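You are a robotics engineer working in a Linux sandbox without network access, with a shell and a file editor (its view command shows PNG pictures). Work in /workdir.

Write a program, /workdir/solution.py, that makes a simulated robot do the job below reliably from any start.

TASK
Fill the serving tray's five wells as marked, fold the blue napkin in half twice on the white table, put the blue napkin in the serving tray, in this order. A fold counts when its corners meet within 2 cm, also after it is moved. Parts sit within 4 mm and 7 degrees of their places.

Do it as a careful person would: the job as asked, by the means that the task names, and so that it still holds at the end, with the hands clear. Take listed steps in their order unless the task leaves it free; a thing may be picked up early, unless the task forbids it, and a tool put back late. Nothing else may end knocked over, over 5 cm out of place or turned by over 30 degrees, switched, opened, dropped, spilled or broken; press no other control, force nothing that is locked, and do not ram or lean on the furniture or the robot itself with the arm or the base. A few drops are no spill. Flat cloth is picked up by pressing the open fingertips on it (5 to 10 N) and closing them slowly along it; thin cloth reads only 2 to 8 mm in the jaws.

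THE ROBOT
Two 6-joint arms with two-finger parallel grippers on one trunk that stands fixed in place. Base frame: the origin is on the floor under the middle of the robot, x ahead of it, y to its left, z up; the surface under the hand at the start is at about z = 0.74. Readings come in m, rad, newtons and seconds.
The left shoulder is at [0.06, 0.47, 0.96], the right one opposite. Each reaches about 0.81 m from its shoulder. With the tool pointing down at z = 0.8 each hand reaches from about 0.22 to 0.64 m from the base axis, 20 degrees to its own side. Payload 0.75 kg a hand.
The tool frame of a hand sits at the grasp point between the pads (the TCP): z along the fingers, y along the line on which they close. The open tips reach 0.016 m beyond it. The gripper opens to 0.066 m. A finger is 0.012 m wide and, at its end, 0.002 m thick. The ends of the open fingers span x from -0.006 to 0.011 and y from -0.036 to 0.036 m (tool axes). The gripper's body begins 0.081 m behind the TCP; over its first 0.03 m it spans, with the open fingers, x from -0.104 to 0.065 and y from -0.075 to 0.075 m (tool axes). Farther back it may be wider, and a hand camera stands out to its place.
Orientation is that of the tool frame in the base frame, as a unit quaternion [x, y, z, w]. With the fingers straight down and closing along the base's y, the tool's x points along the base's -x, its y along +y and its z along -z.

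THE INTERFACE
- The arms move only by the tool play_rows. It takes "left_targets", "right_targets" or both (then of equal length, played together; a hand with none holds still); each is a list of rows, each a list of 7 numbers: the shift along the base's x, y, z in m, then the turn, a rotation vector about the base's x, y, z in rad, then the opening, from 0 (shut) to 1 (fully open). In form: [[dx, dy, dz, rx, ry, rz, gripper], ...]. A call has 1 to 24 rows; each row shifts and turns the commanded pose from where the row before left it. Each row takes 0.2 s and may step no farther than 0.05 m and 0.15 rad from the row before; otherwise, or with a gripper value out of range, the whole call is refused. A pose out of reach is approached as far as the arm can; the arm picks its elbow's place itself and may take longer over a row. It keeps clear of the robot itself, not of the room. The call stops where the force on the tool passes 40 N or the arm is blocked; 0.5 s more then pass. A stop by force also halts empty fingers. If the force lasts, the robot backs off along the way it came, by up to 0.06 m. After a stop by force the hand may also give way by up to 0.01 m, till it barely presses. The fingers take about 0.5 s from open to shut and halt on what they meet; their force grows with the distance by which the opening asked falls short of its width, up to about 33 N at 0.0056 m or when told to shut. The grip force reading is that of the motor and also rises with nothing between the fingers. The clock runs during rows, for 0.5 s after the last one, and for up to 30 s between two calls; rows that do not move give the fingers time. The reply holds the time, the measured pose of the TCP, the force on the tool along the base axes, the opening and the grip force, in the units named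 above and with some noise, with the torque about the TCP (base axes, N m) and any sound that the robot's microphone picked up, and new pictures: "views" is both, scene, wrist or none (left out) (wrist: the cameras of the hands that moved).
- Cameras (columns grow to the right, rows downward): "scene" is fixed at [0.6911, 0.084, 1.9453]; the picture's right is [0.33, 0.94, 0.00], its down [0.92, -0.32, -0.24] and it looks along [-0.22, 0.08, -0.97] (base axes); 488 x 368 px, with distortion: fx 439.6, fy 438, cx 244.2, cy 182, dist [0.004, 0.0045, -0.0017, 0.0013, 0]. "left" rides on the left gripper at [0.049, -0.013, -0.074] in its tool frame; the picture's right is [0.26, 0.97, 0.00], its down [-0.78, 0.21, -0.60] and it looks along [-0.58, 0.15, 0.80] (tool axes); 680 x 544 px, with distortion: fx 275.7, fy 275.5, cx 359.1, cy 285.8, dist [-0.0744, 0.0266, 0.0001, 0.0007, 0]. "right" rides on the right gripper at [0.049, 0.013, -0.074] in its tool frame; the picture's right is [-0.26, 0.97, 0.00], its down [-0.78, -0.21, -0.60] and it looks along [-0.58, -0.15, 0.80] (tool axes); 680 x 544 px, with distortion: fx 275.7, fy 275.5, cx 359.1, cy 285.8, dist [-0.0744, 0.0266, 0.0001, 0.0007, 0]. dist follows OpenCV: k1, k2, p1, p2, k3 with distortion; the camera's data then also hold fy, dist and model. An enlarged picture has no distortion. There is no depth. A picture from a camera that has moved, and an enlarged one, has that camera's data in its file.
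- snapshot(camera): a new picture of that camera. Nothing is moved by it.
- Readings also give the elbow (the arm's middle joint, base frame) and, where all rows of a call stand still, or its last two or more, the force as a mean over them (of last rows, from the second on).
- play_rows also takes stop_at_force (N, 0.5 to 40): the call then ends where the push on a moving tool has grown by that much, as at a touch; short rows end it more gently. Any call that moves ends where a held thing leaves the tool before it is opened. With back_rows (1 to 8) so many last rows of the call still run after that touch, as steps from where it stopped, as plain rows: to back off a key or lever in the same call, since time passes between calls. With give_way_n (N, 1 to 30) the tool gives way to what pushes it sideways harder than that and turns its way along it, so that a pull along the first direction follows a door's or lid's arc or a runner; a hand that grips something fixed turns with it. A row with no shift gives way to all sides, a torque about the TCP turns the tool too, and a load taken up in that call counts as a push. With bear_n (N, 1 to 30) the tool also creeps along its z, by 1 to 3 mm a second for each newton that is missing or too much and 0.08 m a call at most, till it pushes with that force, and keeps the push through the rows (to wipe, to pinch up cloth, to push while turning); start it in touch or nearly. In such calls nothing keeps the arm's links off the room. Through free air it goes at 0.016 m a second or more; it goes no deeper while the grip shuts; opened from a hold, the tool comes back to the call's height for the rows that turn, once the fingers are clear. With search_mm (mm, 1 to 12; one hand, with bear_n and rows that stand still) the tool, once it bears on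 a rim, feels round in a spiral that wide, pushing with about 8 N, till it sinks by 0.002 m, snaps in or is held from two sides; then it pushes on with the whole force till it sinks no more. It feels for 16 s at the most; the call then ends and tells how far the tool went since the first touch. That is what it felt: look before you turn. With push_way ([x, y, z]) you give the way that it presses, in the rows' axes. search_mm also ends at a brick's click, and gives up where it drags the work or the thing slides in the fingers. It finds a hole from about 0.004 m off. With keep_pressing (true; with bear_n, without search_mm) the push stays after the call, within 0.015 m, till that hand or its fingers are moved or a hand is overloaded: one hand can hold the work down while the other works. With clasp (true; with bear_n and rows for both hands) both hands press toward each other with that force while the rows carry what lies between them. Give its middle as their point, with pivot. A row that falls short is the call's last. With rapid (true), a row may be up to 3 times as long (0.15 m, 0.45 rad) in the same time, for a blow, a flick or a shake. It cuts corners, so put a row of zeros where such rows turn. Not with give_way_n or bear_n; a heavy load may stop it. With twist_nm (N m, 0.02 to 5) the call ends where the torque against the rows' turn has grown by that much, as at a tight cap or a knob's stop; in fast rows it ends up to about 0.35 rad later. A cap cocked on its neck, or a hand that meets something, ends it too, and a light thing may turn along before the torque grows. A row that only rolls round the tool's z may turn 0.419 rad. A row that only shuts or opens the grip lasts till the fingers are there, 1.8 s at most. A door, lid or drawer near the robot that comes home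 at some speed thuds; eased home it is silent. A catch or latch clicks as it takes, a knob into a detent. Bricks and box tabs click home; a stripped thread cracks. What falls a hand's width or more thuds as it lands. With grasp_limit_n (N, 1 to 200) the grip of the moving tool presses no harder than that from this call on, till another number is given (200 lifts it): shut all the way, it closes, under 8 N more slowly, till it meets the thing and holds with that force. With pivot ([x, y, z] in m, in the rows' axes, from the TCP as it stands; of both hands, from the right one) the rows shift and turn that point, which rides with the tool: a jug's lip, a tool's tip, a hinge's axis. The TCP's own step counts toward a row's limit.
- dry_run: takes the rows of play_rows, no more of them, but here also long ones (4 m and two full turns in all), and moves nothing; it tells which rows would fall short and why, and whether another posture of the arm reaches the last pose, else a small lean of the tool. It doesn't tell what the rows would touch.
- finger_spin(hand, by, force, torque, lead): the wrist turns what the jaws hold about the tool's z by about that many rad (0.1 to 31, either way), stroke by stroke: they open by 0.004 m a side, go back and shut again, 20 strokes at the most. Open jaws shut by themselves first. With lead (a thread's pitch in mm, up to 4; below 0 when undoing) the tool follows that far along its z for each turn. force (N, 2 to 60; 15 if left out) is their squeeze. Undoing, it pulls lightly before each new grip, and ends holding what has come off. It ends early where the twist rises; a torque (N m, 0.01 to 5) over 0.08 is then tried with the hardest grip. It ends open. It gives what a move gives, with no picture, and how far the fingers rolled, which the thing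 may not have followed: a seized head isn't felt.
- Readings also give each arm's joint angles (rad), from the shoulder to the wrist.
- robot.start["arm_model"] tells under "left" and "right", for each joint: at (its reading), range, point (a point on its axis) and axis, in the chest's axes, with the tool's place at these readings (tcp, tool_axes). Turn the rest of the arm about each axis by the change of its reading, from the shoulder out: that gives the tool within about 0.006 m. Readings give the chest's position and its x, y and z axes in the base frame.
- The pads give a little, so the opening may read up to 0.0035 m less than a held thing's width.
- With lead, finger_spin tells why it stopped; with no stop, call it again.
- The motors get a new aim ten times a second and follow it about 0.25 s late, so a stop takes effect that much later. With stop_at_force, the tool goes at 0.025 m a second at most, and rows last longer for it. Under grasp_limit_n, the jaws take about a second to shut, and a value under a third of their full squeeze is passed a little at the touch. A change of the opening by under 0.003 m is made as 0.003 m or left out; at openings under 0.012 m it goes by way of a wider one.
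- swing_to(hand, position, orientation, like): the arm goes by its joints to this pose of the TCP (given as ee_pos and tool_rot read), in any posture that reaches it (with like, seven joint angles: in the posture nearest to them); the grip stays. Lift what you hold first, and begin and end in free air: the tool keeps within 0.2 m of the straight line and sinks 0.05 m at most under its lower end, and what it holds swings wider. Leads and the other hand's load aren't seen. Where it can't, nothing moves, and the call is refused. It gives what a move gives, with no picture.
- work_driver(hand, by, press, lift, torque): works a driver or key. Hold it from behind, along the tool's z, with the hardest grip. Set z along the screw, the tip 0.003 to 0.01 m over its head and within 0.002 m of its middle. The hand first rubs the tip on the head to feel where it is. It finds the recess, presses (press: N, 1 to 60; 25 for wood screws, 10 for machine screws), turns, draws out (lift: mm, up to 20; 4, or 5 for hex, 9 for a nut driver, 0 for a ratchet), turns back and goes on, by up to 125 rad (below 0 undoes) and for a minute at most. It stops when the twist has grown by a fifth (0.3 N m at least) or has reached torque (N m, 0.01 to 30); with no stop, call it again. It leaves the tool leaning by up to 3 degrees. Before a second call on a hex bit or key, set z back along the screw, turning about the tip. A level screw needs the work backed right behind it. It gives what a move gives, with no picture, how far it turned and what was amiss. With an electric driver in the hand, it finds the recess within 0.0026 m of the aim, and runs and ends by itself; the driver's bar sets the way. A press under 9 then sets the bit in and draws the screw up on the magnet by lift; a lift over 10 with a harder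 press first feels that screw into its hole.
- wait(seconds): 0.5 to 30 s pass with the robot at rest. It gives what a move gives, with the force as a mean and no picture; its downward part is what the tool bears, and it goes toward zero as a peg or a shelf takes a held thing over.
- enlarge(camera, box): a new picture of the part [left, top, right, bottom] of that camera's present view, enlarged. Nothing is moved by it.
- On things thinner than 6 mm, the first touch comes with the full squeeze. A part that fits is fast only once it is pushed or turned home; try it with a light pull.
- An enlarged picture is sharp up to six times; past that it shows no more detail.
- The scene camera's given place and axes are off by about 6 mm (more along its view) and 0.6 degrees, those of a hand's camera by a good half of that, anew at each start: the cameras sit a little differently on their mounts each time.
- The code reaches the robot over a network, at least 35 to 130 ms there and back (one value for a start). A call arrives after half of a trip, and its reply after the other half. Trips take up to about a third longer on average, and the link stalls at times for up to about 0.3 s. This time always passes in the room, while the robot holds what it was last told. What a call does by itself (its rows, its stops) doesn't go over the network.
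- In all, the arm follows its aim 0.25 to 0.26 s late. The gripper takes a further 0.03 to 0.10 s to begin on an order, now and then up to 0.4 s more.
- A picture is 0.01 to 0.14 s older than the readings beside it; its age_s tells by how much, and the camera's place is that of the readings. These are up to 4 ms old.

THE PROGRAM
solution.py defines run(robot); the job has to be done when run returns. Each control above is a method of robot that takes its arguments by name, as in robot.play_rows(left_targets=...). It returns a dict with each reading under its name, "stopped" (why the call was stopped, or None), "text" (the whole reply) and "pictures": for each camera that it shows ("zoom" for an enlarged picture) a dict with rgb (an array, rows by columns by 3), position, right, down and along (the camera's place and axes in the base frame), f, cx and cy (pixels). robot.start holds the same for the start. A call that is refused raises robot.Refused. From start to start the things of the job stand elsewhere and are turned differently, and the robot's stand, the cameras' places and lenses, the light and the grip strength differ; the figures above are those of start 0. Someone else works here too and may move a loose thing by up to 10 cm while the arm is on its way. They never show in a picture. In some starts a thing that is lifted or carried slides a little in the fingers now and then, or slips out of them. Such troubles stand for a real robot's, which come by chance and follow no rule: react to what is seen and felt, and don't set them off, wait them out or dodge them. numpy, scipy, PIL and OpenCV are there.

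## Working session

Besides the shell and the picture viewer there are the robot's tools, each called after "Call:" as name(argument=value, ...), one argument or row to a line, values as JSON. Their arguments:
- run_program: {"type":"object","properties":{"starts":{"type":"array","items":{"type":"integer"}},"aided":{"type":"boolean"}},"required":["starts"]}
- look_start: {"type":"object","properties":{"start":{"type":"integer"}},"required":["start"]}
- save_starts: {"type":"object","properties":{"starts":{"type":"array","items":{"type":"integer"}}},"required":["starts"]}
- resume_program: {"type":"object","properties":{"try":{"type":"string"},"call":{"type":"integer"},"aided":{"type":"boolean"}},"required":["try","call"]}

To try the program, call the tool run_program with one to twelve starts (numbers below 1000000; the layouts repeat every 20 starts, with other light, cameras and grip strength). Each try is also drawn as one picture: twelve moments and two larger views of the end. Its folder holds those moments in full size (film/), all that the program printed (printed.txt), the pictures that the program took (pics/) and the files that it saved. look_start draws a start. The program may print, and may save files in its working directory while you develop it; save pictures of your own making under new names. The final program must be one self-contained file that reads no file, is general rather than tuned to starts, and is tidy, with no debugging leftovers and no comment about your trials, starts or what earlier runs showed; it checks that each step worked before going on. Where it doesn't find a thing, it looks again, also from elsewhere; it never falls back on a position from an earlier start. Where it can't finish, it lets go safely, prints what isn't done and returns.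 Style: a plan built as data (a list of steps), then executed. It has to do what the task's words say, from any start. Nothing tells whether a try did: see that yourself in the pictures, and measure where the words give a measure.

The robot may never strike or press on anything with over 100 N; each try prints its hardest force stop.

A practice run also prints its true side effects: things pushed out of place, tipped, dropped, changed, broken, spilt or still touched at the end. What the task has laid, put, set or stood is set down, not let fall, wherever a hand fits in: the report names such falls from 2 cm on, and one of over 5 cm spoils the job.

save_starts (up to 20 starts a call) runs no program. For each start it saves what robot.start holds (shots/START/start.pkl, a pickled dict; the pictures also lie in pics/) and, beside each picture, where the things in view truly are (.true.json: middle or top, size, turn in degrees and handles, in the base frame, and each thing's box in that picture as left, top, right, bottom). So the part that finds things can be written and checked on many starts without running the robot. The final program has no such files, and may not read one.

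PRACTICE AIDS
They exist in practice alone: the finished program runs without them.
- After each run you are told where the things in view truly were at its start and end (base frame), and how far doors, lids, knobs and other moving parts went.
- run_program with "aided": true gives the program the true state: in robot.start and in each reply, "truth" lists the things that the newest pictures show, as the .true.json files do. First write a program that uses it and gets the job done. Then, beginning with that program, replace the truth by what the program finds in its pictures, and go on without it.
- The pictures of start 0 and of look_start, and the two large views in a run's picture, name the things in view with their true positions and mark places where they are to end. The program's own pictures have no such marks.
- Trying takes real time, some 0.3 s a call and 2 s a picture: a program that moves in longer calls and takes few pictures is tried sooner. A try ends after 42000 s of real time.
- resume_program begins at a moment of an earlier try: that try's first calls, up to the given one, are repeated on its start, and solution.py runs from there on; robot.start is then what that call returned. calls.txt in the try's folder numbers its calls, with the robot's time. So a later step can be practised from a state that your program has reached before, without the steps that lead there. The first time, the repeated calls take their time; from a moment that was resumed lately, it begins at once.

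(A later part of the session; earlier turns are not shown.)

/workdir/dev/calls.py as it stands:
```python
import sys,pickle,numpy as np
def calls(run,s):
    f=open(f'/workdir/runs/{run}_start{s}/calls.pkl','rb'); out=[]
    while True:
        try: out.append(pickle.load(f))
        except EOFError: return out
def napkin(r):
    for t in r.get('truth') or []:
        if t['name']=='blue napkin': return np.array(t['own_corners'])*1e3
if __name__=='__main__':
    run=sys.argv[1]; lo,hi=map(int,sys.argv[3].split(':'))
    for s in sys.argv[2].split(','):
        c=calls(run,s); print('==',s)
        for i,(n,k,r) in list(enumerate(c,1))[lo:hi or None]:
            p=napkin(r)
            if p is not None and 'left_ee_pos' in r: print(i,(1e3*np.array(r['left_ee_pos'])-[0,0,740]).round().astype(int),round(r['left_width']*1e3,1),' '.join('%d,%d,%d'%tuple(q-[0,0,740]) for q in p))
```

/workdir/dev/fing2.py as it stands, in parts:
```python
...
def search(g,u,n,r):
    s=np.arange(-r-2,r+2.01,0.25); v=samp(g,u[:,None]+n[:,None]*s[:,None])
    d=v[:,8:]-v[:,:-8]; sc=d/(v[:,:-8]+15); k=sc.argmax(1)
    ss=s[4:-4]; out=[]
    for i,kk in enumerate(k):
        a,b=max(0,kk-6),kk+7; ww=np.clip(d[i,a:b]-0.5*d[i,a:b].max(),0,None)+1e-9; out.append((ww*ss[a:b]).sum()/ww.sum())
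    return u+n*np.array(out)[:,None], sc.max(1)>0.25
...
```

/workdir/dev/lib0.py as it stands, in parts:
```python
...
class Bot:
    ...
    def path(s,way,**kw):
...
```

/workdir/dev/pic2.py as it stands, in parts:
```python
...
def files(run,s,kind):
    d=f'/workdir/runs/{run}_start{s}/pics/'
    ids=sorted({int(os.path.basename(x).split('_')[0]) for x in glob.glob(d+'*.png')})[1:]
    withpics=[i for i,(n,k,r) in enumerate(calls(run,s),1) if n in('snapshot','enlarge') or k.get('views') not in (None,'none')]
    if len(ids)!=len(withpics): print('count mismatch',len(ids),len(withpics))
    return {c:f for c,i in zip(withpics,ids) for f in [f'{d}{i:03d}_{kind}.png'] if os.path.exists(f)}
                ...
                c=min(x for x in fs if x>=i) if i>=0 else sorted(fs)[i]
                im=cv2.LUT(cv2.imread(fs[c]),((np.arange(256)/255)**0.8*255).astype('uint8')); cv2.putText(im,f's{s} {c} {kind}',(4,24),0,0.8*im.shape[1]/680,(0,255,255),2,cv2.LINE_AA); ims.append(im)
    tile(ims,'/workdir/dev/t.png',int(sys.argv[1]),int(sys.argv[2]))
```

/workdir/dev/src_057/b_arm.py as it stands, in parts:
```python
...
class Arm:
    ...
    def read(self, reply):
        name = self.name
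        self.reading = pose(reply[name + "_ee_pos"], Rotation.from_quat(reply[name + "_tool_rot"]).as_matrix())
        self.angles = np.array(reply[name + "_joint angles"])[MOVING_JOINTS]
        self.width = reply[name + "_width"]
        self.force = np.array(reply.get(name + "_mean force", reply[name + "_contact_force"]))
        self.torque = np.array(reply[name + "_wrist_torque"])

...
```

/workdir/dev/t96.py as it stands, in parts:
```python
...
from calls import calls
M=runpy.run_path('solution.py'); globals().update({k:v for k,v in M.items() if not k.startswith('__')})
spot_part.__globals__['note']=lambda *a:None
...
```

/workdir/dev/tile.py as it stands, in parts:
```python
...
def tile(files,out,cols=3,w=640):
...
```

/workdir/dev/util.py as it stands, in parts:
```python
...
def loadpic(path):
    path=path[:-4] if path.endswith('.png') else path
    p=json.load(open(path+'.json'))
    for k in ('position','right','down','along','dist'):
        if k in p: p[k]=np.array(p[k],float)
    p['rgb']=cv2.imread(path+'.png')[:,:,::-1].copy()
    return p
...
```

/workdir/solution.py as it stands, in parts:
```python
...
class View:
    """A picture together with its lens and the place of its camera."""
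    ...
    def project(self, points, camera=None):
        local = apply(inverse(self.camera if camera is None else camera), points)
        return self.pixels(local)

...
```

```bash
cd /workdir; cat > dev/t98.py <<'E'
"""fold 2: what the rest offset depends on"""
import re,glob,sys,ast,numpy as np
np.set_printoptions(precision=2,suppress=True,linewidth=220)
rows=[];names=[]
def at(t,tag):
    m=re.findall(r'AT %s tip off (\[.*?\]) corners from goal (\[\[.*?\]\]) top (\S+) w (\S+)'%tag,t)[-1]
    return np.array(ast.literal_eval(m[0])),np.array(ast.literal_eval(m[1])),float(m[2]),float(m[3])
for run in sys.argv[1:]:
  for d in sorted(glob.glob(f'/workdir/runs/{run}_start*'),key=lambda x:int(x.split('start')[-1])):
    try: t=open(d+'/log.txt').read()
    except OSError: continue
    if 'SPREAD left off' not in t or 'JOB' in t: continue
    r=np.array(ast.literal_eval(re.search(r'SPREAD left off \d+ (\[\[.*?\]\])',t).group(1))); top=float(re.search(r'SPREAD left off.*top (\S+)',t).group(1))
    sh,la,dr,ha=at(t,'shut'),at(t,'laid'),at(t,'drawn'),at(t,'half')
    held=ast.literal_eval(re.search(r'held (\[.*?\])',t).group(1))
    wr=float(re.findall(r'closed right.*WIDTH (\S+)',t)[-1])
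    b=la[1][1:3].mean(0)
    tail=(sh[1][[0,3]].mean(0)-sh[0]); tl=(la[1][[0,3]].mean(0)-la[0])
    rows.append([r[[0,3],1].mean(),r[0,0],r[3,0],la[0][1]-b[1],la[0][2],tail[1],tail[2],held[1],tl[1],tl[2],la[3],wr,(top-0.74)*1e3,la[0][0]-b[0],tail[0],held[0],b[1],b[0]]); names.append(run+' '+d.split('start')[-1])
a=np.array(rows); H='resty c0x c3x tip-b tipz taily tailz heldy laidty laidtz w wr top tipx-b tailx heldx by bx'.split()
print('       ',' '.join(h.rjust(6) for h in H))
for i in np.argsort(a[:,0]): print(names[i].ljust(7),' '.join('%6.1f'%v for v in a[i]))
print('mean   ',' '.join('%6.1f'%v for v in a.mean(0))); print('std    ',' '.join('%6.1f'%v for v in a.std(0)))
print('corr   ',' '.join('%6.2f'%v for v in np.corrcoef(a.T)[0]))
np.save('dev/t98.npy',a)
E
python3 dev/t98.py 054 056 057 058 059
```

```text
         resty    c0x    c3x  tip-b   tipz  taily  tailz  heldy laidty laidtz      w     wr    top tipx-b  tailx  heldx     by     bx
054 147  -32.5  -16.0   -7.0   31.0   13.0   30.5   15.5   29.0   30.5    8.5    1.9    1.9   33.0  -46.5   38.0   44.0    4.0    1.5
056 206  -30.5    5.0   -8.0   33.0   13.0   32.0   16.0   29.0   29.5   10.0    1.9    1.9   23.0  -47.5   37.5   44.0    2.0   -0.5
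057 213  -24.0    9.0    0.0   35.0   15.0   26.0   16.5   29.0   20.5   16.5    2.0    2.3   26.0  -47.0   42.5   46.0    1.0    1.0
058 233  -24.0    6.0   -2.0   30.0   15.0   24.5   18.0   28.0   24.0   12.0    1.9    1.9   26.0  -49.5   39.5   44.0    2.0    5.5
056 208  -18.5    8.0   -4.0   40.0   14.0   25.5   18.0   30.0   26.0    4.0    2.0    2.0   25.0  -43.0   41.5   45.0   -6.0   -4.0
054 125  -17.0    7.0   -5.0   37.5   13.0   30.0   14.0   32.0   22.0   15.5    1.9    1.9   23.0  -46.5   44.0   47.0   -3.5   -1.5
057 222  -14.5    4.0   -3.0   29.5   14.0   26.5   18.5   29.0   27.0   13.5    1.9    2.7   27.0  -47.5   42.5   46.0    5.5   -0.5
059 81   -14.5   10.0    0.0   24.0   14.0   23.0   17.5   28.0   18.0   14.0    2.0    2.3   23.0  -39.5   38.5   42.0   10.0   -3.5
058 228  -13.5   -1.0   -8.0   29.0   15.0   29.5   18.0   30.0   29.0   12.5    2.0    2.0   24.0  -53.0   42.0   46.0    5.0    6.0
057 220  -12.0    1.0   -8.0   31.5   14.0   23.0   20.0   28.0   19.0   18.5    2.0    2.3   26.0  -51.0   41.5   44.0    2.5    3.0
059 327  -11.5   11.0   -1.0   32.5   15.0   29.5   15.0   30.0   22.0   15.0    1.9    1.9   23.0  -40.5   44.5   46.0    0.5   -7.5
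059 347  -11.0    4.0   -7.0   30.5   14.0   27.5   15.0   29.0   26.5   12.5    2.0    2.2   25.0  -50.0   44.5   46.0    3.5    2.0
056 202  -11.0   11.0    1.0   34.5   16.0   24.5   19.5   28.0   27.0    9.5    2.0    2.2   21.0  -41.5   42.5   43.0    0.5   -0.5
056 205  -11.0   11.0   -3.0   27.5   14.0   27.5   12.5   29.0   24.5    7.0    2.2    2.0   26.0  -47.0   44.0   46.0    5.5   -3.0
056 200  -10.5    8.0   -4.0   26.5   13.0   26.0   13.0   30.0   26.5    9.5    2.0    2.0   24.0  -49.0   43.5   45.0    7.5    3.0
058 235  -10.5    3.0   -9.0   28.0   13.0   23.0   20.0   28.0   20.0   19.0    1.9    1.9   26.0  -54.5   43.0   46.0    5.0    4.5
059 307  -10.0   13.0    0.0   45.0   13.0   27.5   14.0   30.0   20.5   12.5    1.9    1.8   21.0  -41.0   43.0   45.0  -10.0   -6.0
054 120   -9.5   10.0   -1.0   27.5   13.0   22.0   18.5   30.0   20.0   13.0    2.0    2.0   27.0  -43.5   41.5   46.0    6.5   -3.5
056 204   -9.5   10.0   -6.0   27.0   13.0   29.0   13.5   31.0   27.5    9.0    2.0    1.8   23.0  -49.0   45.5   46.0    8.0    1.0
054 136   -9.0    8.0   -3.0   26.0   13.0   25.5   18.5   31.0   21.5   14.0    1.9    1.9   27.0  -45.0   41.5   44.0    8.0   -1.0
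058 238   -9.0   11.0   -2.0   26.0   13.0   27.0   14.5   29.0   28.5    7.5    2.0    2.7   23.0  -46.0   44.5   44.0    8.0    0.0
058 229   -9.0    3.0   -6.0   28.0   14.0   26.5   17.0   29.0   18.0   15.0    2.0    3.2   23.0  -49.0   42.5   46.0    7.0    2.0
054 130   -8.5    9.0   -1.0   27.0   14.0   25.0   18.0   30.0   20.5   14.5    2.0    2.0   24.0  -43.5   40.5   42.0    7.0   -1.5
059 287   -8.5    2.0   -9.0   30.5   13.0   26.5   14.0   28.0   24.0   12.0    2.0    4.8   26.0  -51.0   42.5   44.0    2.5    3.0
054 134   -8.5    3.0   -6.0   31.5   13.0   26.0   18.0   30.0   25.5   14.0    1.9    1.9   26.0  -46.5   39.0   43.0    3.5    3.5
058 236   -8.0   10.0   -1.0   28.5   14.0   24.0   15.5   29.0   20.0   12.5    1.9    1.9   24.0  -42.5   41.5   42.0    4.5   -2.5
057 217   -8.0    0.0  -11.0   28.0   14.0   27.5   14.5   30.0   28.0    8.5    1.9    1.9   26.0  -54.5   42.0   46.0    7.0    6.5
057 212   -8.0    4.0   -6.0   31.0   14.0   23.5   17.5   28.0   19.5   15.5    2.0    2.4   26.0  -49.5   43.5   43.0    3.0    2.5
054 122   -7.5    2.0   -4.0   32.5   13.0   25.5   18.5   28.0   20.0   20.0    1.9    2.2   29.0  -43.5   39.5   43.0    2.5    1.5
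056 210   -7.0    0.0   -9.0   27.5   14.0   28.5   15.5   31.0   22.0   17.5    2.0    1.7   25.0  -52.5   41.5   45.0    6.5    6.5
056 207   -7.0    6.0   -8.0   34.0   15.0   24.5   16.0   28.0   22.0   10.5    2.0    5.0   25.0  -43.5   42.5   43.0    1.0    0.5
058 231   -7.0    4.0   -5.0   31.5   13.0   26.0   19.0   30.0   20.5   18.5    1.7    2.4   26.0  -50.0   41.5   45.0    3.5    5.0
058 230   -6.0    8.0   -3.0   27.0   13.0   26.5   14.5   30.0   20.5   10.5    1.9    1.8   24.0  -44.5   40.0   43.0    6.0    0.5
054 131   -5.5    8.0   -4.0   31.5   14.0   26.5   12.5   29.0   25.0    8.5    2.0    2.2   25.0  -48.0   43.5   45.0    3.5    1.0
059 274   -5.5    9.0   -1.0   34.0   14.0   25.0   12.5   28.0   21.5   13.0    1.9    2.3   26.0  -42.5   43.0   44.0    0.0   -0.5
056 211   -5.0    7.0   -4.0   34.5   14.0   27.0   14.0   31.0   21.5   14.0    2.0    3.2   26.0  -46.0   41.0   45.0    1.5    1.0
058 234   -5.0   11.0   -1.0   29.5   13.0   30.0   12.0   28.0   30.0    6.5    1.9    1.9   34.0  -45.5   48.0   49.0    3.5   -5.5
057 226   -5.0    7.0  -12.0   35.5   13.0   24.5   12.0   28.0   16.5   14.0    1.9    1.6   25.0  -45.0   41.0   44.0   -0.5    0.0
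059 4     -5.0    7.0   -3.0   35.5   13.0   26.5   13.0   29.0   22.5   13.0    2.0    3.6   26.0  -44.0   43.5   46.0   -0.5   -3.0
059 267   -4.5    7.0   -2.0   35.0   14.0   28.0   13.0   29.0   22.0   15.5    1.9    2.4   26.0  -44.0   43.5   45.0    1.0    0.0
056 201   -4.5    8.0   -1.0   37.0   12.0   24.0   17.5   29.0   17.5   18.5    1.9    2.2   26.0  -40.5   41.5   44.0   -1.0   -3.5
057 218   -4.5    6.0   -4.0   33.0   14.0    8.5   -1.0   29.0   17.0   10.0    2.0    6.8   24.0  -90.0   93.5   86.0    1.0    5.0
059 227   -4.5    2.0   -3.0   35.5   12.0   26.5   19.5   30.0   23.5   17.0    2.0    2.7   27.0  -42.0   36.5   43.0   -0.5   -1.0
054 127   -4.0    3.0   -6.0   35.0   14.0   26.5   16.5   30.0   22.0   15.0    1.8    2.4   29.0  -45.0   41.5   44.0    1.0    0.0
056 203   -3.5    3.0   -7.0   35.0   12.0   24.0   18.5   30.0   18.5   18.5    1.8    2.4   30.0  -46.5   43.0   46.0    0.0   -1.5
054 123   -3.5    9.0   -4.0   35.5   12.0   24.0   19.5   30.0   19.0   18.0    2.0    2.2   27.0  -45.0   42.5   45.0   -0.5    1.0
058 239   -3.0    3.0   -4.0   35.5   13.0   27.0   19.0   31.0   23.5   18.0    1.6    2.0   26.0  -45.5   40.5   45.0   -1.5   -0.5
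054 133   -2.5   10.0   -1.0   36.0   14.0   25.0   18.0   30.0   21.0   15.0    1.9    1.9   25.0  -41.5   41.0   42.0   -1.0   -0.5
057 221   -2.5    3.0   -5.0   34.0   14.0   25.0   19.0   29.0   21.0   17.5    1.9    2.2   27.0  -46.5   40.0   44.0    2.0    1.5
058 227   -2.5    7.0   -4.0   37.5   13.0   25.0   18.0   30.0   21.0   17.0    2.0    2.0   25.0  -42.5   42.0   44.0   -2.5   -3.5
059 236   -2.0    5.0   -3.0   35.0   14.0   23.5   17.5   29.0   19.5   17.0    2.2    3.5   34.0  -44.5   40.5   44.0    0.0    0.5
058 232   -2.0   10.0   -2.0   36.0   14.0   25.5   17.5   30.0   21.5   16.0    1.9    2.7   26.0  -40.5   41.5   43.0   -2.0   -3.5
054 154   -2.0    8.0   -2.0   36.5   13.0   26.5   15.5   30.0   24.0   12.5    2.1    2.1   27.0  -42.5   42.5   44.0   -0.5   -2.5
059 247   -0.5    6.0   -4.0   36.0   11.0   25.5   16.5   29.0   19.5   14.5    1.9    2.4   28.0  -45.0   40.5   43.0    0.0    2.0
057 214   -0.5    6.0   -5.0   33.5   14.0   29.0   15.0   30.0   22.5   17.0    1.9    1.9   29.0  -48.5   41.5   45.0    1.5    2.5
056 209    0.0    5.0   -5.0   34.0   13.0   25.0   17.5   29.0   20.5   14.5    2.0    2.5   25.0  -48.0   41.0   44.0    2.0    3.0
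059 254    0.0    9.0   -3.0   35.5   13.0   26.5   13.5   28.0   19.0   17.0    1.9    2.9   26.0  -43.0   41.0   42.0   -0.5    0.0
057 219    0.5   15.0    1.0   36.0   14.0   21.0   11.5   29.0   22.5    8.0    2.0    2.0   27.0  -34.5   41.5   46.0   -1.0  -11.5
057 216    2.0    3.0    6.0   32.0   17.0   27.5   15.0   30.0   30.0    7.5    1.9    2.0  111.0  -43.0   43.5   45.0   -1.0   -2.0
mean      -8.2    6.1   -3.9   32.4   13.6   25.8   15.9   29.4   22.6   13.5    1.9    2.4   27.3  -46.4   42.7   45.2    2.1    0.0
std        6.9    4.5    3.2    4.0    1.0    3.1    3.2    1.0    3.6    3.7    0.1    0.9   11.3    6.9    6.9    5.5    3.6    3.4
corr      1.00   0.31   0.18   0.22  -0.13  -0.28  -0.11   0.09  -0.37   0.26  -0.03   0.17   0.22   0.09   0.12   0.04  -0.19  -0.13
```

```bash
cd /workdir; cat > dev/t99.py <<'E'
"""fold 2: how the lower corners move"""
import re,glob,sys,ast,numpy as np
np.set_printoptions(precision=1,suppress=True,linewidth=220)
def at(t,tag):
    m=re.findall(r'AT %s tip off (\[.*?\]) corners from goal (\[\[.*?\]\]) top (\S+) w (\S+)'%tag,t)[-1]
    return np.array(ast.literal_eval(m[0])),np.array(ast.literal_eval(m[1])),float(m[2]),float(m[3])
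rows=[]
for run in sys.argv[1:]:
  for d in sorted(glob.glob(f'/workdir/runs/{run}_start*'),key=lambda x:int(x.split('start')[-1])):
    try: t=open(d+'/log.txt').read()
    except OSError: continue
    if 'SPREAD left off' not in t or 'JOB' in t: continue
    r=np.array(ast.literal_eval(re.search(r'SPREAD left off \d+ (\[\[.*?\]\])',t).group(1)))
    la,dr,ha=at(t,'laid'),at(t,'drawn'),at(t,'half'); B=lambda s:s[1][1:3].mean(0)[:2]
    slid=re.search(r'end slid (\S+)',t); yaw=re.search(r'\n    yaw (\S+) (\S+)',t)
    u=t[t.rindex('AT laid'):]; op=[np.array(ast.literal_eval(m)) for m in re.findall(r'NAPKIN opened (\[\[.*?\]\])',u)[:2]]
    st=re.search(r'stack \[.*?\] \[.*?\] (\S+)',t)
    rows.append((B(la)[1],f"{run} {d.split('start')[-1]:>3} rest {r[0,0]:3d} {r[0,1]:3d} {r[3,0]:3d} {r[3,1]:3d} | drawn {B(dr)} half {B(ha)} slid {slid and slid.group(1)} laid {B(la)} | yaw {float(yaw.group(1)):.0f} {float(yaw.group(2)):.0f} end {st and round(float(st.group(1)))} | b moved at left let-go {(op[1]-op[0])[1:3].mean(0)[:2]}"))
for _,l in sorted(rows): print(l)
E
python3 dev/t99.py 054 056 057 058 059
```

```text
059 307 rest  13  -9   0 -11 | drawn [-1.5  1.5] half [-1.5  1.5] slid -2 laid [ -6. -10.] | yaw 6 1 end 12 | b moved at left let-go [2.  0.5]
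056 208 rest   8 -17  -4 -20 | drawn [-0.5  2. ] half [-0.5  1.5] slid -2 laid [-4. -6.] | yaw 7 1 end 11 | b moved at left let-go [1.5 0.5]
054 125 rest   7 -15  -5 -19 | drawn [0.  2.5] half [-1.   2.5] slid -2 laid [-1.5 -3.5] | yaw 5 1 end 11 | b moved at left let-go [1. 1.]
058 227 rest   7  -1  -4  -4 | drawn [-1.5  1.5] half [-1.5  1.5] slid -2 laid [-3.5 -2.5] | yaw 4 1 end 7 | b moved at left let-go [1.5 1. ]
058 232 rest  10  -1  -2  -3 | drawn [0.5 2. ] half [0.5 2. ] slid -2 laid [-3.5 -2. ] | yaw 3 1 end 6 | b moved at left let-go [1.  0.5]
058 239 rest   3  -3  -4  -3 | drawn [0.  2.5] half [0.  2.5] slid -2 laid [-0.5 -1.5] | yaw 4 -0 end 7 | b moved at left let-go [0. 0.]
054 133 rest  10  -2  -1  -3 | drawn [0. 1.] half [0. 1.] slid -2 laid [-0.5 -1. ] | yaw 9 1 end 14 | b moved at left let-go [-0.5  0. ]
056 201 rest   8  -3  -1  -6 | drawn [-2.5  2. ] half [-2.5  1.5] slid -2 laid [-3.5 -1. ] | yaw 3 0 end 7 | b moved at left let-go [0.5 0. ]
057 216 rest   3  16   6 -12 | drawn [-1.  2.] half [-1.  1.] slid -2 laid [-2. -1.] | yaw 5 1 end 12 | b moved at left let-go [2.  0.5]
057 219 rest  15   9   1  -8 | drawn [-9.5 -5. ] half [-9.5 -5. ] slid -9 laid [-11.5  -1. ] | yaw 2 0 end 4 | b moved at left let-go [2.  0.5]
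054 123 rest   9  -2  -4  -5 | drawn [-0.5  1.5] half [-0.5  1.5] slid -2 laid [ 1.  -0.5] | yaw 6 1 end 11 | b moved at left let-go [0. 0.]
054 154 rest   8  -1  -2  -3 | drawn [0. 2.] half [0.  1.5] slid -2 laid [-2.5 -0.5] | yaw 2 1 end 7 | b moved at left let-go [1.  0.5]
057 226 rest   7  -3 -12  -7 | drawn [ 0.  -0.5] half [ 0.  -1.5] slid -3 laid [ 0.  -0.5] | yaw 2 1 end 5 | b moved at left let-go [2.  2.5]
059   4 rest   7  -4  -3  -6 | drawn [0.5 2.5] half [0.5 2.5] slid -2 laid [-3.  -0.5] | yaw 4 1 end 6 | b moved at left let-go [0. 0.]
059 227 rest   2  -4  -3  -5 | drawn [0.5 2.5] half [0.5 2. ] slid -2 laid [-1.  -0.5] | yaw 5 -1 end 9 | b moved at left let-go [0.5 0.5]
059 254 rest   9   1  -3  -1 | drawn [0. 2.] half [0. 2.] slid -2 laid [ 0.  -0.5] | yaw 4 2 end 9 | b moved at left let-go [0.5 0. ]
056 203 rest   3  -2  -7  -5 | drawn [-1.  2.] half [-1.  2.] slid -2 laid [-1.5  0. ] | yaw 3 0 end 9 | b moved at left let-go [2. 2.]
059 236 rest   5   0  -3  -4 | drawn [-0.5  2. ] half [-0.5  2. ] slid -2 laid [0.5 0. ] | yaw 6 1 end 15 | b moved at left let-go [1. 1.]
059 247 rest   6   1  -4  -2 | drawn [-0.5  2. ] half [-1.  2.] slid -2 laid [2. 0.] | yaw 6 0 end None | b moved at left let-go [1.5 1.5]
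059 274 rest   9  -5  -1  -6 | drawn [0. 2.] half [0. 1.] slid -2 laid [-0.5  0. ] | yaw 4 0 end 7 | b moved at left let-go [0. 0.]
056 202 rest  11 -10   1 -12 | drawn [0.5 2. ] half [0.  0.5] slid -3 laid [-0.5  0.5] | yaw 9 1 end 20 | b moved at left let-go [2. 1.]
059 327 rest  11 -11  -1 -12 | drawn [-1.5  1.5] half [-1.5  1.5] slid -2 laid [-7.5  0.5] | yaw 4 -0 end 9 | b moved at left let-go [2.5 0. ]
054 127 rest   3  -3  -6  -5 | drawn [0. 2.] half [0. 2.] slid -2 laid [0. 1.] | yaw 3 1 end 8 | b moved at left let-go [1.5 1. ]
056 207 rest   6  -6  -8  -8 | drawn [0.5 0. ] half [0.5 0. ] slid -4 laid [0.5 1. ] | yaw 1 2 end 3 | b moved at left let-go [2. 0.]
057 213 rest   9 -23   0 -25 | drawn [-0.5  3. ] half [-1.  2.] slid -2 laid [1. 1.] | yaw 7 1 end 15 | b moved at left let-go [1.5 0.5]
057 218 rest   6  -2  -4  -7 | drawn [-2.  1.] half [-2.  1.] slid -2 laid [5. 1.] | yaw -3 -7 end 5 | b moved at left let-go [1. 0.]
059 267 rest   7  -4  -2  -5 | drawn [0.5 2. ] half [0.5 1.5] slid -2 laid [0. 1.] | yaw 2 1 end 6 | b moved at left let-go [1.  0.5]
056 211 rest   7  -4  -4  -6 | drawn [-0.5  1. ] half [-0.5  1. ] slid -2 laid [1.  1.5] | yaw 7 1 end 12 | b moved at left let-go [0.5 0.5]
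057 214 rest   6   1  -5  -2 | drawn [-4.5  0.5] half [-4.5  0.5] slid -2 laid [2.5 1.5] | yaw 6 2 end 17 | b moved at left let-go [0.5 0. ]
056 206 rest   5 -32  -8 -29 | drawn [4.5 5.5] half [4.5 5.5] slid -2 laid [-0.5  2. ] | yaw -4 -3 end 3 | b moved at left let-go [2.  2.5]
056 209 rest   5   1  -5  -1 | drawn [0.  2.5] half [-0.5  2. ] slid -2 laid [3. 2.] | yaw 6 1 end 15 | b moved at left let-go [1.  1.5]
057 221 rest   3  -1  -5  -4 | drawn [-1.5  3. ] half [-1.5  2. ] slid -2 laid [1.5 2. ] | yaw 6 0 end 13 | b moved at left let-go [0. 0.]
058 233 rest   6 -24  -2 -24 | drawn [0.  2.5] half [0.5 2.5] slid -2 laid [5.5 2. ] | yaw 8 1 end 17 | b moved at left let-go [0. 0.]
054 122 rest   2  -7  -4  -8 | drawn [0.5 3. ] half [0.  2.5] slid -2 laid [1.5 2.5] | yaw 6 1 end 9 | b moved at left let-go [1.  0.5]
057 220 rest   1 -12  -8 -12 | drawn [0. 1.] half [0. 1.] slid -2 laid [3.  2.5] | yaw 10 1 end 18 | b moved at left let-go [2. 1.]
059 287 rest   2  -8  -9  -9 | drawn [0.  1.5] half [0.  1.5] slid -2 laid [3.  2.5] | yaw 5 2 end 15 | b moved at left let-go [1. 1.]
057 212 rest   4  -7  -6  -9 | drawn [0. 2.] half [0.  1.5] slid -2 laid [2.5 3. ] | yaw 8 1 end 17 | b moved at left let-go [2.  1.5]
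054 131 rest   8  -4  -4  -7 | drawn [-1.5  0.5] half [-1.5  0.5] slid -2 laid [1.  3.5] | yaw 4 1 end 19 | b moved at left let-go [0. 0.]
054 134 rest   3  -8  -6  -9 | drawn [0. 2.] half [0.  1.5] slid -2 laid [3.5 3.5] | yaw 8 1 end 15 | b moved at left let-go [0.5 0. ]
058 231 rest   4  -6  -5  -8 | drawn [-0.5  2. ] half [0. 0.] slid -3 laid [5.  3.5] | yaw 9 1 end 18 | b moved at left let-go [0. 1.]
058 234 rest  11  -4  -1  -6 | drawn [-0.5  5.5] half [-0.5  5.5] slid 0 laid [-5.5  3.5] | yaw 7 2 end 17 | b moved at left let-go [1.  1.5]
059 347 rest   4 -10  -7 -12 | drawn [0.  1.5] half [0.  1.5] slid -2 laid [2.  3.5] | yaw 5 1 end 16 | b moved at left let-go [2. 1.]
054 147 rest -16 -28  -7 -37 | drawn [0.5 6. ] half [0.5 7. ] slid -1 laid [1.5 4. ] | yaw 6 0 end None | b moved at left let-go [0.5 0.5]
058 236 rest  10  -7  -1  -9 | drawn [0.  0.5] half [0.  0.5] slid -2 laid [-2.5  4.5] | yaw 8 1 end 21 | b moved at left let-go [1.5 1.5]
058 228 rest  -1 -14  -8 -13 | drawn [0.5 3.5] half [0.5 3.5] slid -2 laid [6. 5.] | yaw 9 0 end 18 | b moved at left let-go [1.5 1. ]
058 235 rest   3  -9  -9 -12 | drawn [0. 2.] half [0. 2.] slid -2 laid [4.5 5. ] | yaw 7 1 end 22 | b moved at left let-go [1.5 1.5]
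056 205 rest  11 -11  -3 -11 | drawn [-0.5  2.5] half [-0.5  1.5] slid -2 laid [-3.   5.5] | yaw 7 1 end 17 | b moved at left let-go [1.5 1. ]
057 222 rest   4 -15  -3 -14 | drawn [0.5 4. ] half [0.5 3.5] slid -2 laid [-0.5  5.5] | yaw 9 1 end 12 | b moved at left let-go [1.  0.5]
058 230 rest   8  -4  -3  -8 | drawn [-0.5  1.5] half [-0.5  1.5] slid -2 laid [0.5 6. ] | yaw 5 0 end 18 | b moved at left let-go [1.  3.5]
054 120 rest  10  -7  -1 -12 | drawn [-2.   1.5] half [-2.5  0.5] slid -2 laid [-3.5  6.5] | yaw 7 1 end None | b moved at left let-go [1.5 1.5]
056 210 rest   0  -6  -9  -8 | drawn [-0.5  3. ] half [-0.5  2.5] slid -2 laid [6.5 6.5] | yaw 5 -0 end 23 | b moved at left let-go [1.5 1. ]
054 130 rest   9  -7  -1 -10 | drawn [0. 2.] half [0.  1.5] slid -2 laid [-1.5  7. ] | yaw 6 1 end 17 | b moved at left let-go [1.5 2. ]
057 217 rest   0  -6 -11 -10 | drawn [0.5 1. ] half [0.5 1. ] slid -3 laid [6.5 7. ] | yaw 5 1 end 23 | b moved at left let-go [1. 1.]
058 229 rest   3  -8  -6 -10 | drawn [-1.  2.] half [-1.  2.] slid -2 laid [2. 7.] | yaw 7 1 end 15 | b moved at left let-go [1. 0.]
056 200 rest   8 -10  -4 -11 | drawn [0.5 1. ] half [0.5 1. ] slid -2 laid [3.  7.5] | yaw 5 1 end 16 | b moved at left let-go [0. 0.]
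054 136 rest   8  -7  -3 -11 | drawn [-0.5  3. ] half [-0.5  2. ] slid -2 laid [-1.  8.] | yaw 6 1 end 19 | b moved at left let-go [1. 2.]
056 204 rest  10  -8  -6 -11 | drawn [0. 3.] half [0. 3.] slid -2 laid [1. 8.] | yaw 4 1 end 14 | b moved at left let-go [0.5 0. ]
058 238 rest  11  -9  -2  -9 | drawn [0.5 2.5] half [0.5 2. ] slid -2 laid [0. 8.] | yaw 3 2 end 12 | b moved at left let-go [0.5 0.5]
059  81 rest  10 -13   0 -16 | drawn [-1.5  1. ] half [-1.5  0.5] slid -2 laid [-3.5 10. ] | yaw 7 1 end 21 | b moved at left let-go [1.5 0.5]
```

```bash
cd /workdir; grep -n "AT half\|AT laid\|^\[1[0-9][0-9]\]" runs/058_start235/log.txt | grep -B1 -A3 "AT half" | cut -c1-200; grep -n "AT half\|AT laid\|^\[1[0-9][0-9]\]" runs/058_start239/log.txt | grep -B1 -A3 "AT half" | cut -c1-200; cat dev/e23.py; cat dev/job.py; cat dev/tile.py
```

```text
393:[140] t=271.6 (562) | r [398.2 -19.7 813.4] e[ 5.2 -7.5 -7.7] F[ 4.  8. -4.] w1.9 | l [496.8  27.1 820. ] e[-1.1  1.2 -0.4] F[-7.  6.  4.] w1.9 
395:AT half tip off [-48, 90, 68] corners from goal [[-4, 122, 76], [1, 4, 1], [-1, 0, 1], [-13, 106, 88]] top 0.828 w 1.9
397:[142] t=274.1 (576) | r [401.8 -66.  769.3] e[ 2.5 -3.4  1.2] F[0. 1. 4.] w1.9 | l [502.6 -29.6 765. ] e[-2.2 -1.8  0.4] F[-10.  10.   5.] w1.9 
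399:AT laid tip off [-50, 33, 13] corners from goal [[-1, 58, 30], [5, 7, 1], [4, 3, 1], [-15, 48, 34]] top 0.774 w 1.9
400:[143] t=275.5 (584) | r [414.3 -86.8 764.4] e[-0.9 -3.8 -5.7] F[ 5.  6. -6.] w43.7 
325:[119] t=229.8 (535) | r [392.7 -28.7 814.4] e[ 5.1 -8.3 -6.8] F[ 3.  9. -6.] w2.0 | l [495.4  11.1 821.2] e[-2.4  0.4  0.4] F[-9.  8.  3.] w1.6 
327:AT half tip off [-49, 89, 70] corners from goal [[-6, 121, 79], [0, 5, 1], [0, 0, 1], [-11, 110, 87]] top 0.828 w 1.6
329:[121] t=232.3 (546) | r [395.6 -74.  769.3] e[ 4.5 -3.5  1. ] F[1. 2. 4.] w2.0 | l [501.6 -42.9 764.9] e[0.5 0.  0.1] F[-11.  10.   5.] w1.6 
331:AT laid tip off [-46, 34, 13] corners from goal [[-3, 63, 28], [0, 1, 1], [-1, -4, 1], [-8, 52, 34]] top 0.774 w 1.6
332:[122] t=233.8 (553) | r [409.4 -94.8 765.5] e[ 0.5 -3.4 -4.9] F[ 4.  7. -6.] w44.5 
def trial(robot): drive(robot, lambda s: {}, lambda step: step.action in (fill_well, lay_in_tray, check_tray))
"""queues jobs: job.py RUN STEP_INDEX 'starts' do 'V json' ['V json' ...]; prints try and call for each"""
import sys, json, glob, os, time
run, step, starts, do = sys.argv[1:5]; os.makedirs('/workdir/dev/jobs', exist_ok=True)
for s in starts.split(','):
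    cks = sorted(int(f.split('ck_')[1][:-4]) for f in glob.glob(f'/workdir/runs/{run}_start{s}/ck_*'))
    call = cks[int(step)]
    for v in sys.argv[5:]:
        job = {"run": run, "call": call, "V": json.loads(v)}
        if do.isdigit(): job["until"] = int(do)
        elif do != '-': job["do"] = do
        json.dump(job, open(f'/workdir/dev/jobs/{s}_{time.time():.4f}.json', 'w')); time.sleep(0.001)
    print(f'{run}_start{s}', call, 'x', len(sys.argv[5:]))
import sys, cv2, numpy as np, os
def tile(files,out,cols=3,w=640):
    ims=[]
    for f in files:
        im=cv2.imread(f) if isinstance(f,str) else f
        s=w/im.shape[1]; im=cv2.resize(im,None,fx=s,fy=s,interpolation=cv2.INTER_AREA if s<1 else cv2.INTER_CUBIC)
        if isinstance(f,str): cv2.putText(im,os.path.basename(f)[:-4],(4,16),0,0.55,(0,255,255),1,cv2.LINE_AA)
        ims.append(im)
    h=max(i.shape[0] for i in ims)
    ims=[np.pad(i[:,:w],((0,h-i.shape[0]),(0,max(0,w-i.shape[1])),(0,0))) for i in ims]
    while len(ims)%cols: ims.append(np.zeros_like(ims[0]))
    cv2.imwrite(out,np.vstack([np.hstack(ims[i:i+cols]) for i in range(0,len(ims),cols)]))
if __name__=='__main__':
    tile(sys.argv[3:],'/workdir/dev/t.png',int(sys.argv[1]),int(sys.argv[2]))
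```

```bash
cd /workdir; cat > dev/t100.py <<'E'
"""scene crops round the napkin: t100.py COLS run:start:call,call ..."""
import sys; sys.path.insert(0,'dev')
import cv2, numpy as np, runpy
from pic2 import files
from tile import tile
from util import loadpic
M=runpy.run_path('solution.py'); View=M['View']
ims=[]
for a in sys.argv[2:]:
    run,s,idx=a.split(':'); fs=files(run,s,'scene')
    for i in map(int,idx.split(',')):
        c=min(x for x in fs if x>=i); v=View(loadpic(fs[c])); im=cv2.imread(fs[c])
        xs,ys=np.meshgrid(np.linspace(0.33,0.65,400),np.linspace(0.26,-0.14,500))
        px=v.project(np.c_[xs.ravel(),ys.ravel(),np.full(xs.size,0.745)]).reshape(500,400,2).astype('float32')
        o=cv2.remap(im,px[...,0],px[...,1],cv2.INTER_CUBIC); cv2.putText(o,f's{s} {c}',(4,20),0,0.6,(0,255,255),2); ims.append(o)
tile(ims,'dev/t.png',int(sys.argv[1]),360)
E
python3 dev/t100.py 3 058:235:140,142,150 058:239:119,121,129
```

```text
(no output)
```

View /workdir/dev/t.png

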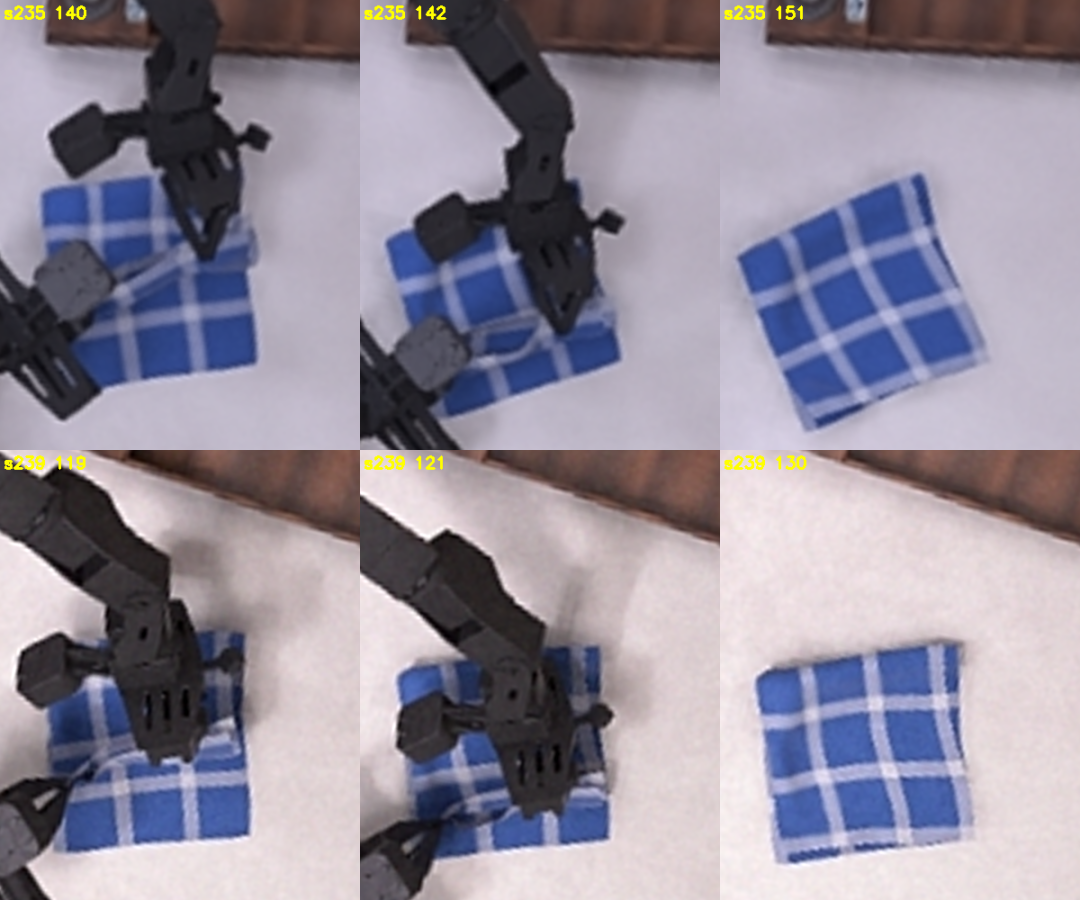

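```bash
cd /workdir; ls runs | sed 's/_start.*//' | sort -u | tr '\n' ' '; for r in $(ls runs | sed 's/_start.*//' | sort -u); do grep -h "^VARIANT\|^JOB" runs/${r}_start*/log.txt 2>/dev/null | sed "s/'nips': \[.*\]\], \?//" | sort | uniq -c | sort -rn | head -4 | cut -c1-260 | sed "s/^/$r /"; done | grep -i "lay\|lead\|rise\|slack\|over\|down" | head -40
```

```text
002 003 004 005 006 007 008 009 010 011 012 013 014 015 016 017 018 019 020 021 022 023 024 025 026 027 028 029 030 031 032 033 034 035 036 037 038 039 041 042 043 044 045 046 047 048 049 050 051 052 053 054 055 056 057 058 059 022       1 VARIANT {'lean': 57, 'opening': 0.055, 'force': 3, 'step': 0.0035, 'slide': 0.008, 'hidden': 0.009, 'from': 0.045, 'extra': 0.003, 'entry': 0.028, 'first': 0, 'under': 0.022, 'plough': 55, 'grip': 70, 'depth': 0.016, 'dip': 0.0, 'rise': 0.005, 'last': 
022       1 VARIANT {'lean': 57, 'opening': 0.055, 'force': 3, 'step': 0.0035, 'slide': 0.008, 'hidden': 0.009, 'from': 0.045, 'extra': 0.003, 'entry': 0.028, 'first': 0, 'under': 0.022, 'plough': 55, 'grip': 55, 'depth': 0.016, 'dip': -0.002, 'rise': 0.002, 'last
022       1 VARIANT {'lean': 57, 'opening': 0.055, 'force': 3, 'step': 0.0035, 'slide': 0.008, 'hidden': 0.009, 'from': 0.045, 'extra': 0.003, 'entry': 0.028, 'first': 0, 'under': 0.022, 'plough': 45, 'grip': 70, 'depth': 0.012, 'dip': -0.002, 'rise': 0.005, 'last
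022       1 VARIANT {'lean': 57, 'opening': 0.055, 'force': 3, 'step': 0.0035, 'slide': 0.008, 'hidden': 0.009, 'from': 0.045, 'extra': 0.003, 'entry': 0.028, 'first': 0, 'under': 0.022, 'plough': 45, 'grip': 55, 'depth': 0.012, 'dip': 0.0, 'rise': 0.002, 'last': 
023       1 VARIANT {'lean': 57, 'opening': 0.055, 'force': 3, 'step': 0.0035, 'slide': 0.008, 'hidden': 0.002, 'from': 0.045, 'extra': -0.009, 'aside': 0.003, 'entry': 0.018, 'first': 30, 'under': 0.018, 'plough': 55, 'grip': 70, 'depth': 0.018, 'dip': 0.0, 'rise
023       1 VARIANT {'lean': 57, 'opening': 0.055, 'force': 3, 'step': 0.0035, 'slide': 0.008, 'hidden': 0.002, 'from': 0.045, 'extra': -0.009, 'aside': 0.003, 'entry': 0.018, 'first': 30, 'under': 0.018, 'plough': 55, 'grip': 55, 'depth': 0.018, 'dip': 0.0, 'rise
025       1 VARIANT {'inset': 0.03, 'beta': 15, 'x': 0.364, 'y': 0.045, 'first': -42, 'cross': 6, 'pin': 'none', 'opening': 0.055, 'lean': 57, 'from': 0.045, 'depth': 0.025, 'advance': 0.012, 'plough': 50, 'grip': 74, 'rise': 0.005, 'slide': 0.008, 'flip_x': 0.47,
025       1 VARIANT {'inset': 0.03, 'beta': 15, 'x': 0.364, 'y': 0.045, 'first': -42, 'cross': 6, 'pin': 'none', 'opening': 0.055, 'lean': 57, 'from': 0.045, 'depth': 0.025, 'advance': 0.004, 'plough': 50, 'grip': 62, 'rise': 0.005, 'slide': 0.008, 'flip_x': 0.47,
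025       1 VARIANT {'inset': 0.03, 'beta': 15, 'x': 0.364, 'y': 0.045, 'first': -42, 'cross': 0, 'pin': 'hold', 'opening': 0.055, 'lean': 57, 'from': 0.045, 'depth': 0.025, 'advance': 0.004, 'plough': 50, 'grip': 74, 'rise': 0.005, 'slide': 0.008, 'flip_x': 0.47,
025       1 VARIANT {'inset': 0.03, 'beta': 0, 'x': 0.364, 'y': 0.045, 'first': -42, 'cross': 6, 'pin': 'none', 'opening': 0.055, 'lean': 57, 'from': 0.045, 'depth': 0.025, 'advance': 0.012, 'plough': 50, 'grip': 62, 'rise': 0.001, 'slide': 0.008, 'flip_x': 0.47, 
030       1 VARIANT {'shift': 0.0, 'opening1': 0.047, 'low': 0.009, 'from': 0.042, 'depth': 0.023, 'yaw': 36, 'nip': (0.018, 0.016, 0.036), 'slack': 0.002, 'top_y': 0.14, 'top_h': 0.19, 'mid_h': 0.12, 'aside': 0.0, 'tail': 0.036, 'lay_h': 0.014, 'open_r': 0.04, 'w
030       1 VARIANT {'shift': 0.0, 'opening1': 0.047, 'low': 0.009, 'from': 0.042, 'depth': 0.023, 'yaw': 31, 'nip': (0.016, 0.024, 0.045), 'slack': 0.002, 'top_y': 0.14, 'top_h': 0.19, 'mid_h': 0.105, 'aside': 0.0, 'tail': 0.036, 'lay_h': 0.014, 'open_r': 0.04, '
030       1 VARIANT {'shift': 0.0, 'opening1': 0.047, 'low': 0.009, 'from': 0.042, 'depth': 0.023, 'yaw': 31, 'nip': (0.012, 0.018, 0.04), 'slack': 0.002, 'top_y': 0.14, 'top_h': 0.19, 'mid_h': 0.105, 'aside': 0.0, 'tail': 0.036, 'lay_h': 0.014, 'open_r': 0.04, 'w
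030       1 VARIANT {'shift': 0.0, 'opening1': 0.047, 'low': 0.007, 'from': 0.042, 'depth': 0.023, 'yaw': 36, 'nip': (0.018, 0.016, 0.036), 'slack': 0.002, 'top_y': 0.14, 'top_h': 0.19, 'mid_h': 0.105, 'aside': 0.0, 'tail': 0.036, 'lay_h': 0.014, 'open_r': 0.04, '
031       1 VARIANT {'shift': 0.0, 'opening1': 0.047, 'low': 0.009, 'from': 0.042, 'depth': 0.023, 'yaw': 36, 'nip': (0.018, 0.016, 0.036), 'slack': 0.002, 'top_y': 0.14, 'top_h': 0.19, 'mid_h': 0.12, 'aside': 0.0, 'tail': 0.036, 'lay_h': 0.014, 'open_r': 0.04, 'w
031       1 VARIANT {'shift': 0.0, 'opening1': 0.047, 'low': 0.009, 'from': 0.042, 'depth': 0.023, 'yaw': 31, 'nip': (0.016, 0.024, 0.045), 'slack': 0.002, 'top_y': 0.14, 'top_h': 0.19, 'mid_h': 0.105, 'aside': 0.0, 'tail': 0.036, 'lay_h': 0.014, 'open_r': 0.04, '
031       1 VARIANT {'shift': 0.0, 'opening1': 0.047, 'low': 0.009, 'from': 0.042, 'depth': 0.023, 'yaw': 31, 'nip': (0.012, 0.018, 0.04), 'slack': 0.002, 'top_y': 0.14, 'top_h': 0.19, 'mid_h': 0.105, 'aside': 0.0, 'tail': 0.036, 'lay_h': 0.014, 'open_r': 0.04, 'w
031       1 VARIANT {'shift': 0.0, 'opening1': 0.047, 'low': 0.007, 'from': 0.042, 'depth': 0.023, 'yaw': 36, 'nip': (0.018, 0.016, 0.036), 'slack': 0.002, 'top_y': 0.14, 'top_h': 0.19, 'mid_h': 0.105, 'aside': 0.0, 'tail': 0.036, 'lay_h': 0.014, 'open_r': 0.04, '
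032       1 VARIANT {'shift': 0.0, 'opening1': 0.047, 'low': 0.009, 'from': 0.042, 'depth': 0.023, 'yaw': 36, 'nip': (0.018, 0.016, 0.036), 'slack': 0.002, 'top_y': 0.14, 'top_h': 0.19, 'mid_h': 0.12, 'aside': 0.0, 'tail': 0.036, 'lay_h': 0.014, 'open_r': 0.04, 'w
032       1 VARIANT {'shift': 0.0, 'opening1': 0.047, 'low': 0.009, 'from': 0.042, 'depth': 0.023, 'yaw': 31, 'nip': (0.016, 0.024, 0.045), 'slack': 0.002, 'top_y': 0.14, 'top_h': 0.19, 'mid_h': 0.105, 'aside': 0.0, 'tail': 0.036, 'lay_h': 0.014, 'open_r': 0.04, '
032       1 VARIANT {'shift': 0.0, 'opening1': 0.047, 'low': 0.009, 'from': 0.042, 'depth': 0.023, 'yaw': 31, 'nip': (0.012, 0.018, 0.04), 'slack': 0.002, 'top_y': 0.14, 'top_h': 0.19, 'mid_h': 0.105, 'aside': 0.0, 'tail': 0.036, 'lay_h': 0.014, 'open_r': 0.04, 'w
032       1 VARIANT {'shift': 0.0, 'opening1': 0.047, 'low': 0.007, 'from': 0.042, 'depth': 0.023, 'yaw': 36, 'nip': (0.018, 0.016, 0.036), 'slack': 0.002, 'top_y': 0.14, 'top_h': 0.19, 'mid_h': 0.105, 'aside': 0.0, 'tail': 0.036, 'lay_h': 0.014, 'open_r': 0.04, '
039       3 VARIANT {'rtail': 0.0, 'lead': 0.02, 'spine': 0.047, 'tilt': 0.157, 'lag': 0.005, 'more': 0.012}
039       3 VARIANT {'rtail': 0.0, 'lead': 0.02, 'spine': 0.04, 'tilt': 0.157, 'lag': 0.005, 'more': 0.012}
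039       3 VARIANT {'rtail': 0.0, 'lead': 0.012, 'spine': 0.047, 'tilt': 0.157, 'lag': 0.005, 'more': 0.012}
039       3 VARIANT {'rtail': 0.0, 'lead': 0.012, 'spine': 0.04, 'tilt': 0.157, 'lag': 0.005, 'more': 0.012}
043      12 VARIANT {'rtail': 0.0, 'lead': 0.02, 'spine': 0.034, 'tilt': 0.157, 'lag': 0.005, 'more': 0.012, 'rx': -0.005, 'depths': [0.027, 0.032, 0.029, 0.036, 0.032, 0.04], 'across': 0.025, 'ryaw': 32, 'rlean': 44, 'rtilt': 0.035, 'rlag': 0.0035, 'rforce': 3}
044      12 VARIANT {'rtail': 0.0, 'lead': 0.02, 'spine': 0.034, 'tilt': 0.157, 'lag': 0.005, 'more': 0.012, 'rx': -0.005, 'depths': [0.027, 0.032, 0.029, 0.036, 0.032, 0.04], 'across': 0.025, 'ryaw': 32, 'rlean': 44, 'rtilt': 0.035, 'rlag': 0.0035, 'rforce': 3, '
045      12 VARIANT {'rtail': 0.0, 'lead': 0.02, 'spine': 0.034, 'tilt': 0.157, 'lag': 0.005, 'more': 0.012, 'rx': -0.005, 'depths': [0.027, 0.032, 0.029, 0.036, 0.032, 0.04], 'across': 0.025, 'ryaw': 32, 'rlean': 44, 'rtilt': 0.035, 'rlag': 0.0035, 'rforce': 3, '
046      12 VARIANT {'rtail': 0.0, 'lead': 0.02, 'spine': 0.034, 'tilt': 0.157, 'lag': 0.005, 'more': 0.012, 'rx': -0.005, 'depths': [0.027, 0.032, 0.029, 0.036, 0.032, 0.04], 'across': 0.025, 'ryaw': 32, 'rlean': 44, 'rtilt': 0.035, 'rlag': 0.0035, 'rforce': 3, '
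047      12 VARIANT {'rtail': 0.0, 'lead': 0.02, 'spine': 0.034, 'tilt': 0.157, 'lag': 0.005, 'more': 0.012, 'rx': -0.005, 'depths': [0.027, 0.032, 0.029, 0.036, 0.032, 0.04], 'across': 0.025, 'ryaw': 32, 'rlean': 44, 'rtilt': 0.035, 'rlag': 0.0035, 'rforce': 3, '
```

```bash
cd /workdir; for r in 047 049 050 051 052 053 054 055; do grep -H "^VARIANT" runs/${r}_start*/log.txt 2>/dev/null | python3 -c "
import sys,ast,re,collections
c=collections.Counter()
for l in sys.stdin:
    try: v=eval(l.split('VARIANT ',1)[1],{'np':__import__('numpy')})
    except Exception: continue
    c[str({k:x for k,x in v.items() if re.search('lay|over|down|lead|rise|mid|off|ropen|rgo',k)})]+=1
for k,n in c.most_common(6): print('$r',n,k[:330])
"; done; ls runs | grep -v "_start[0-9]*$" | head; ls dev/jobs | wc -l; cat dev/jobs/* | tr '}' '\n' | grep -o '"V": {.*' | grep -i "lay\|over\|down" | sort | uniq -c | sort -rn | cut -c1-260 | head -30
```

```text
047 12 {'lead': 0.02, 'lay': [[[0.145, 0.156, -0.011, -0.008], [0.052, 0.07, 0.0, -0.003]], [[0.002, 0.022, 0, 0], [-0.002, 0.014, 0, 0]]], 'off': [[0.008, 0.008], [0.017, 0.018], [0.028, 0.03], [0.04, 0.05], [0.045, 0.08]]}
050 4 {}
053 12 {}
054 12 {}
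0cat: 'dev/jobs/*': No such file or directory
```

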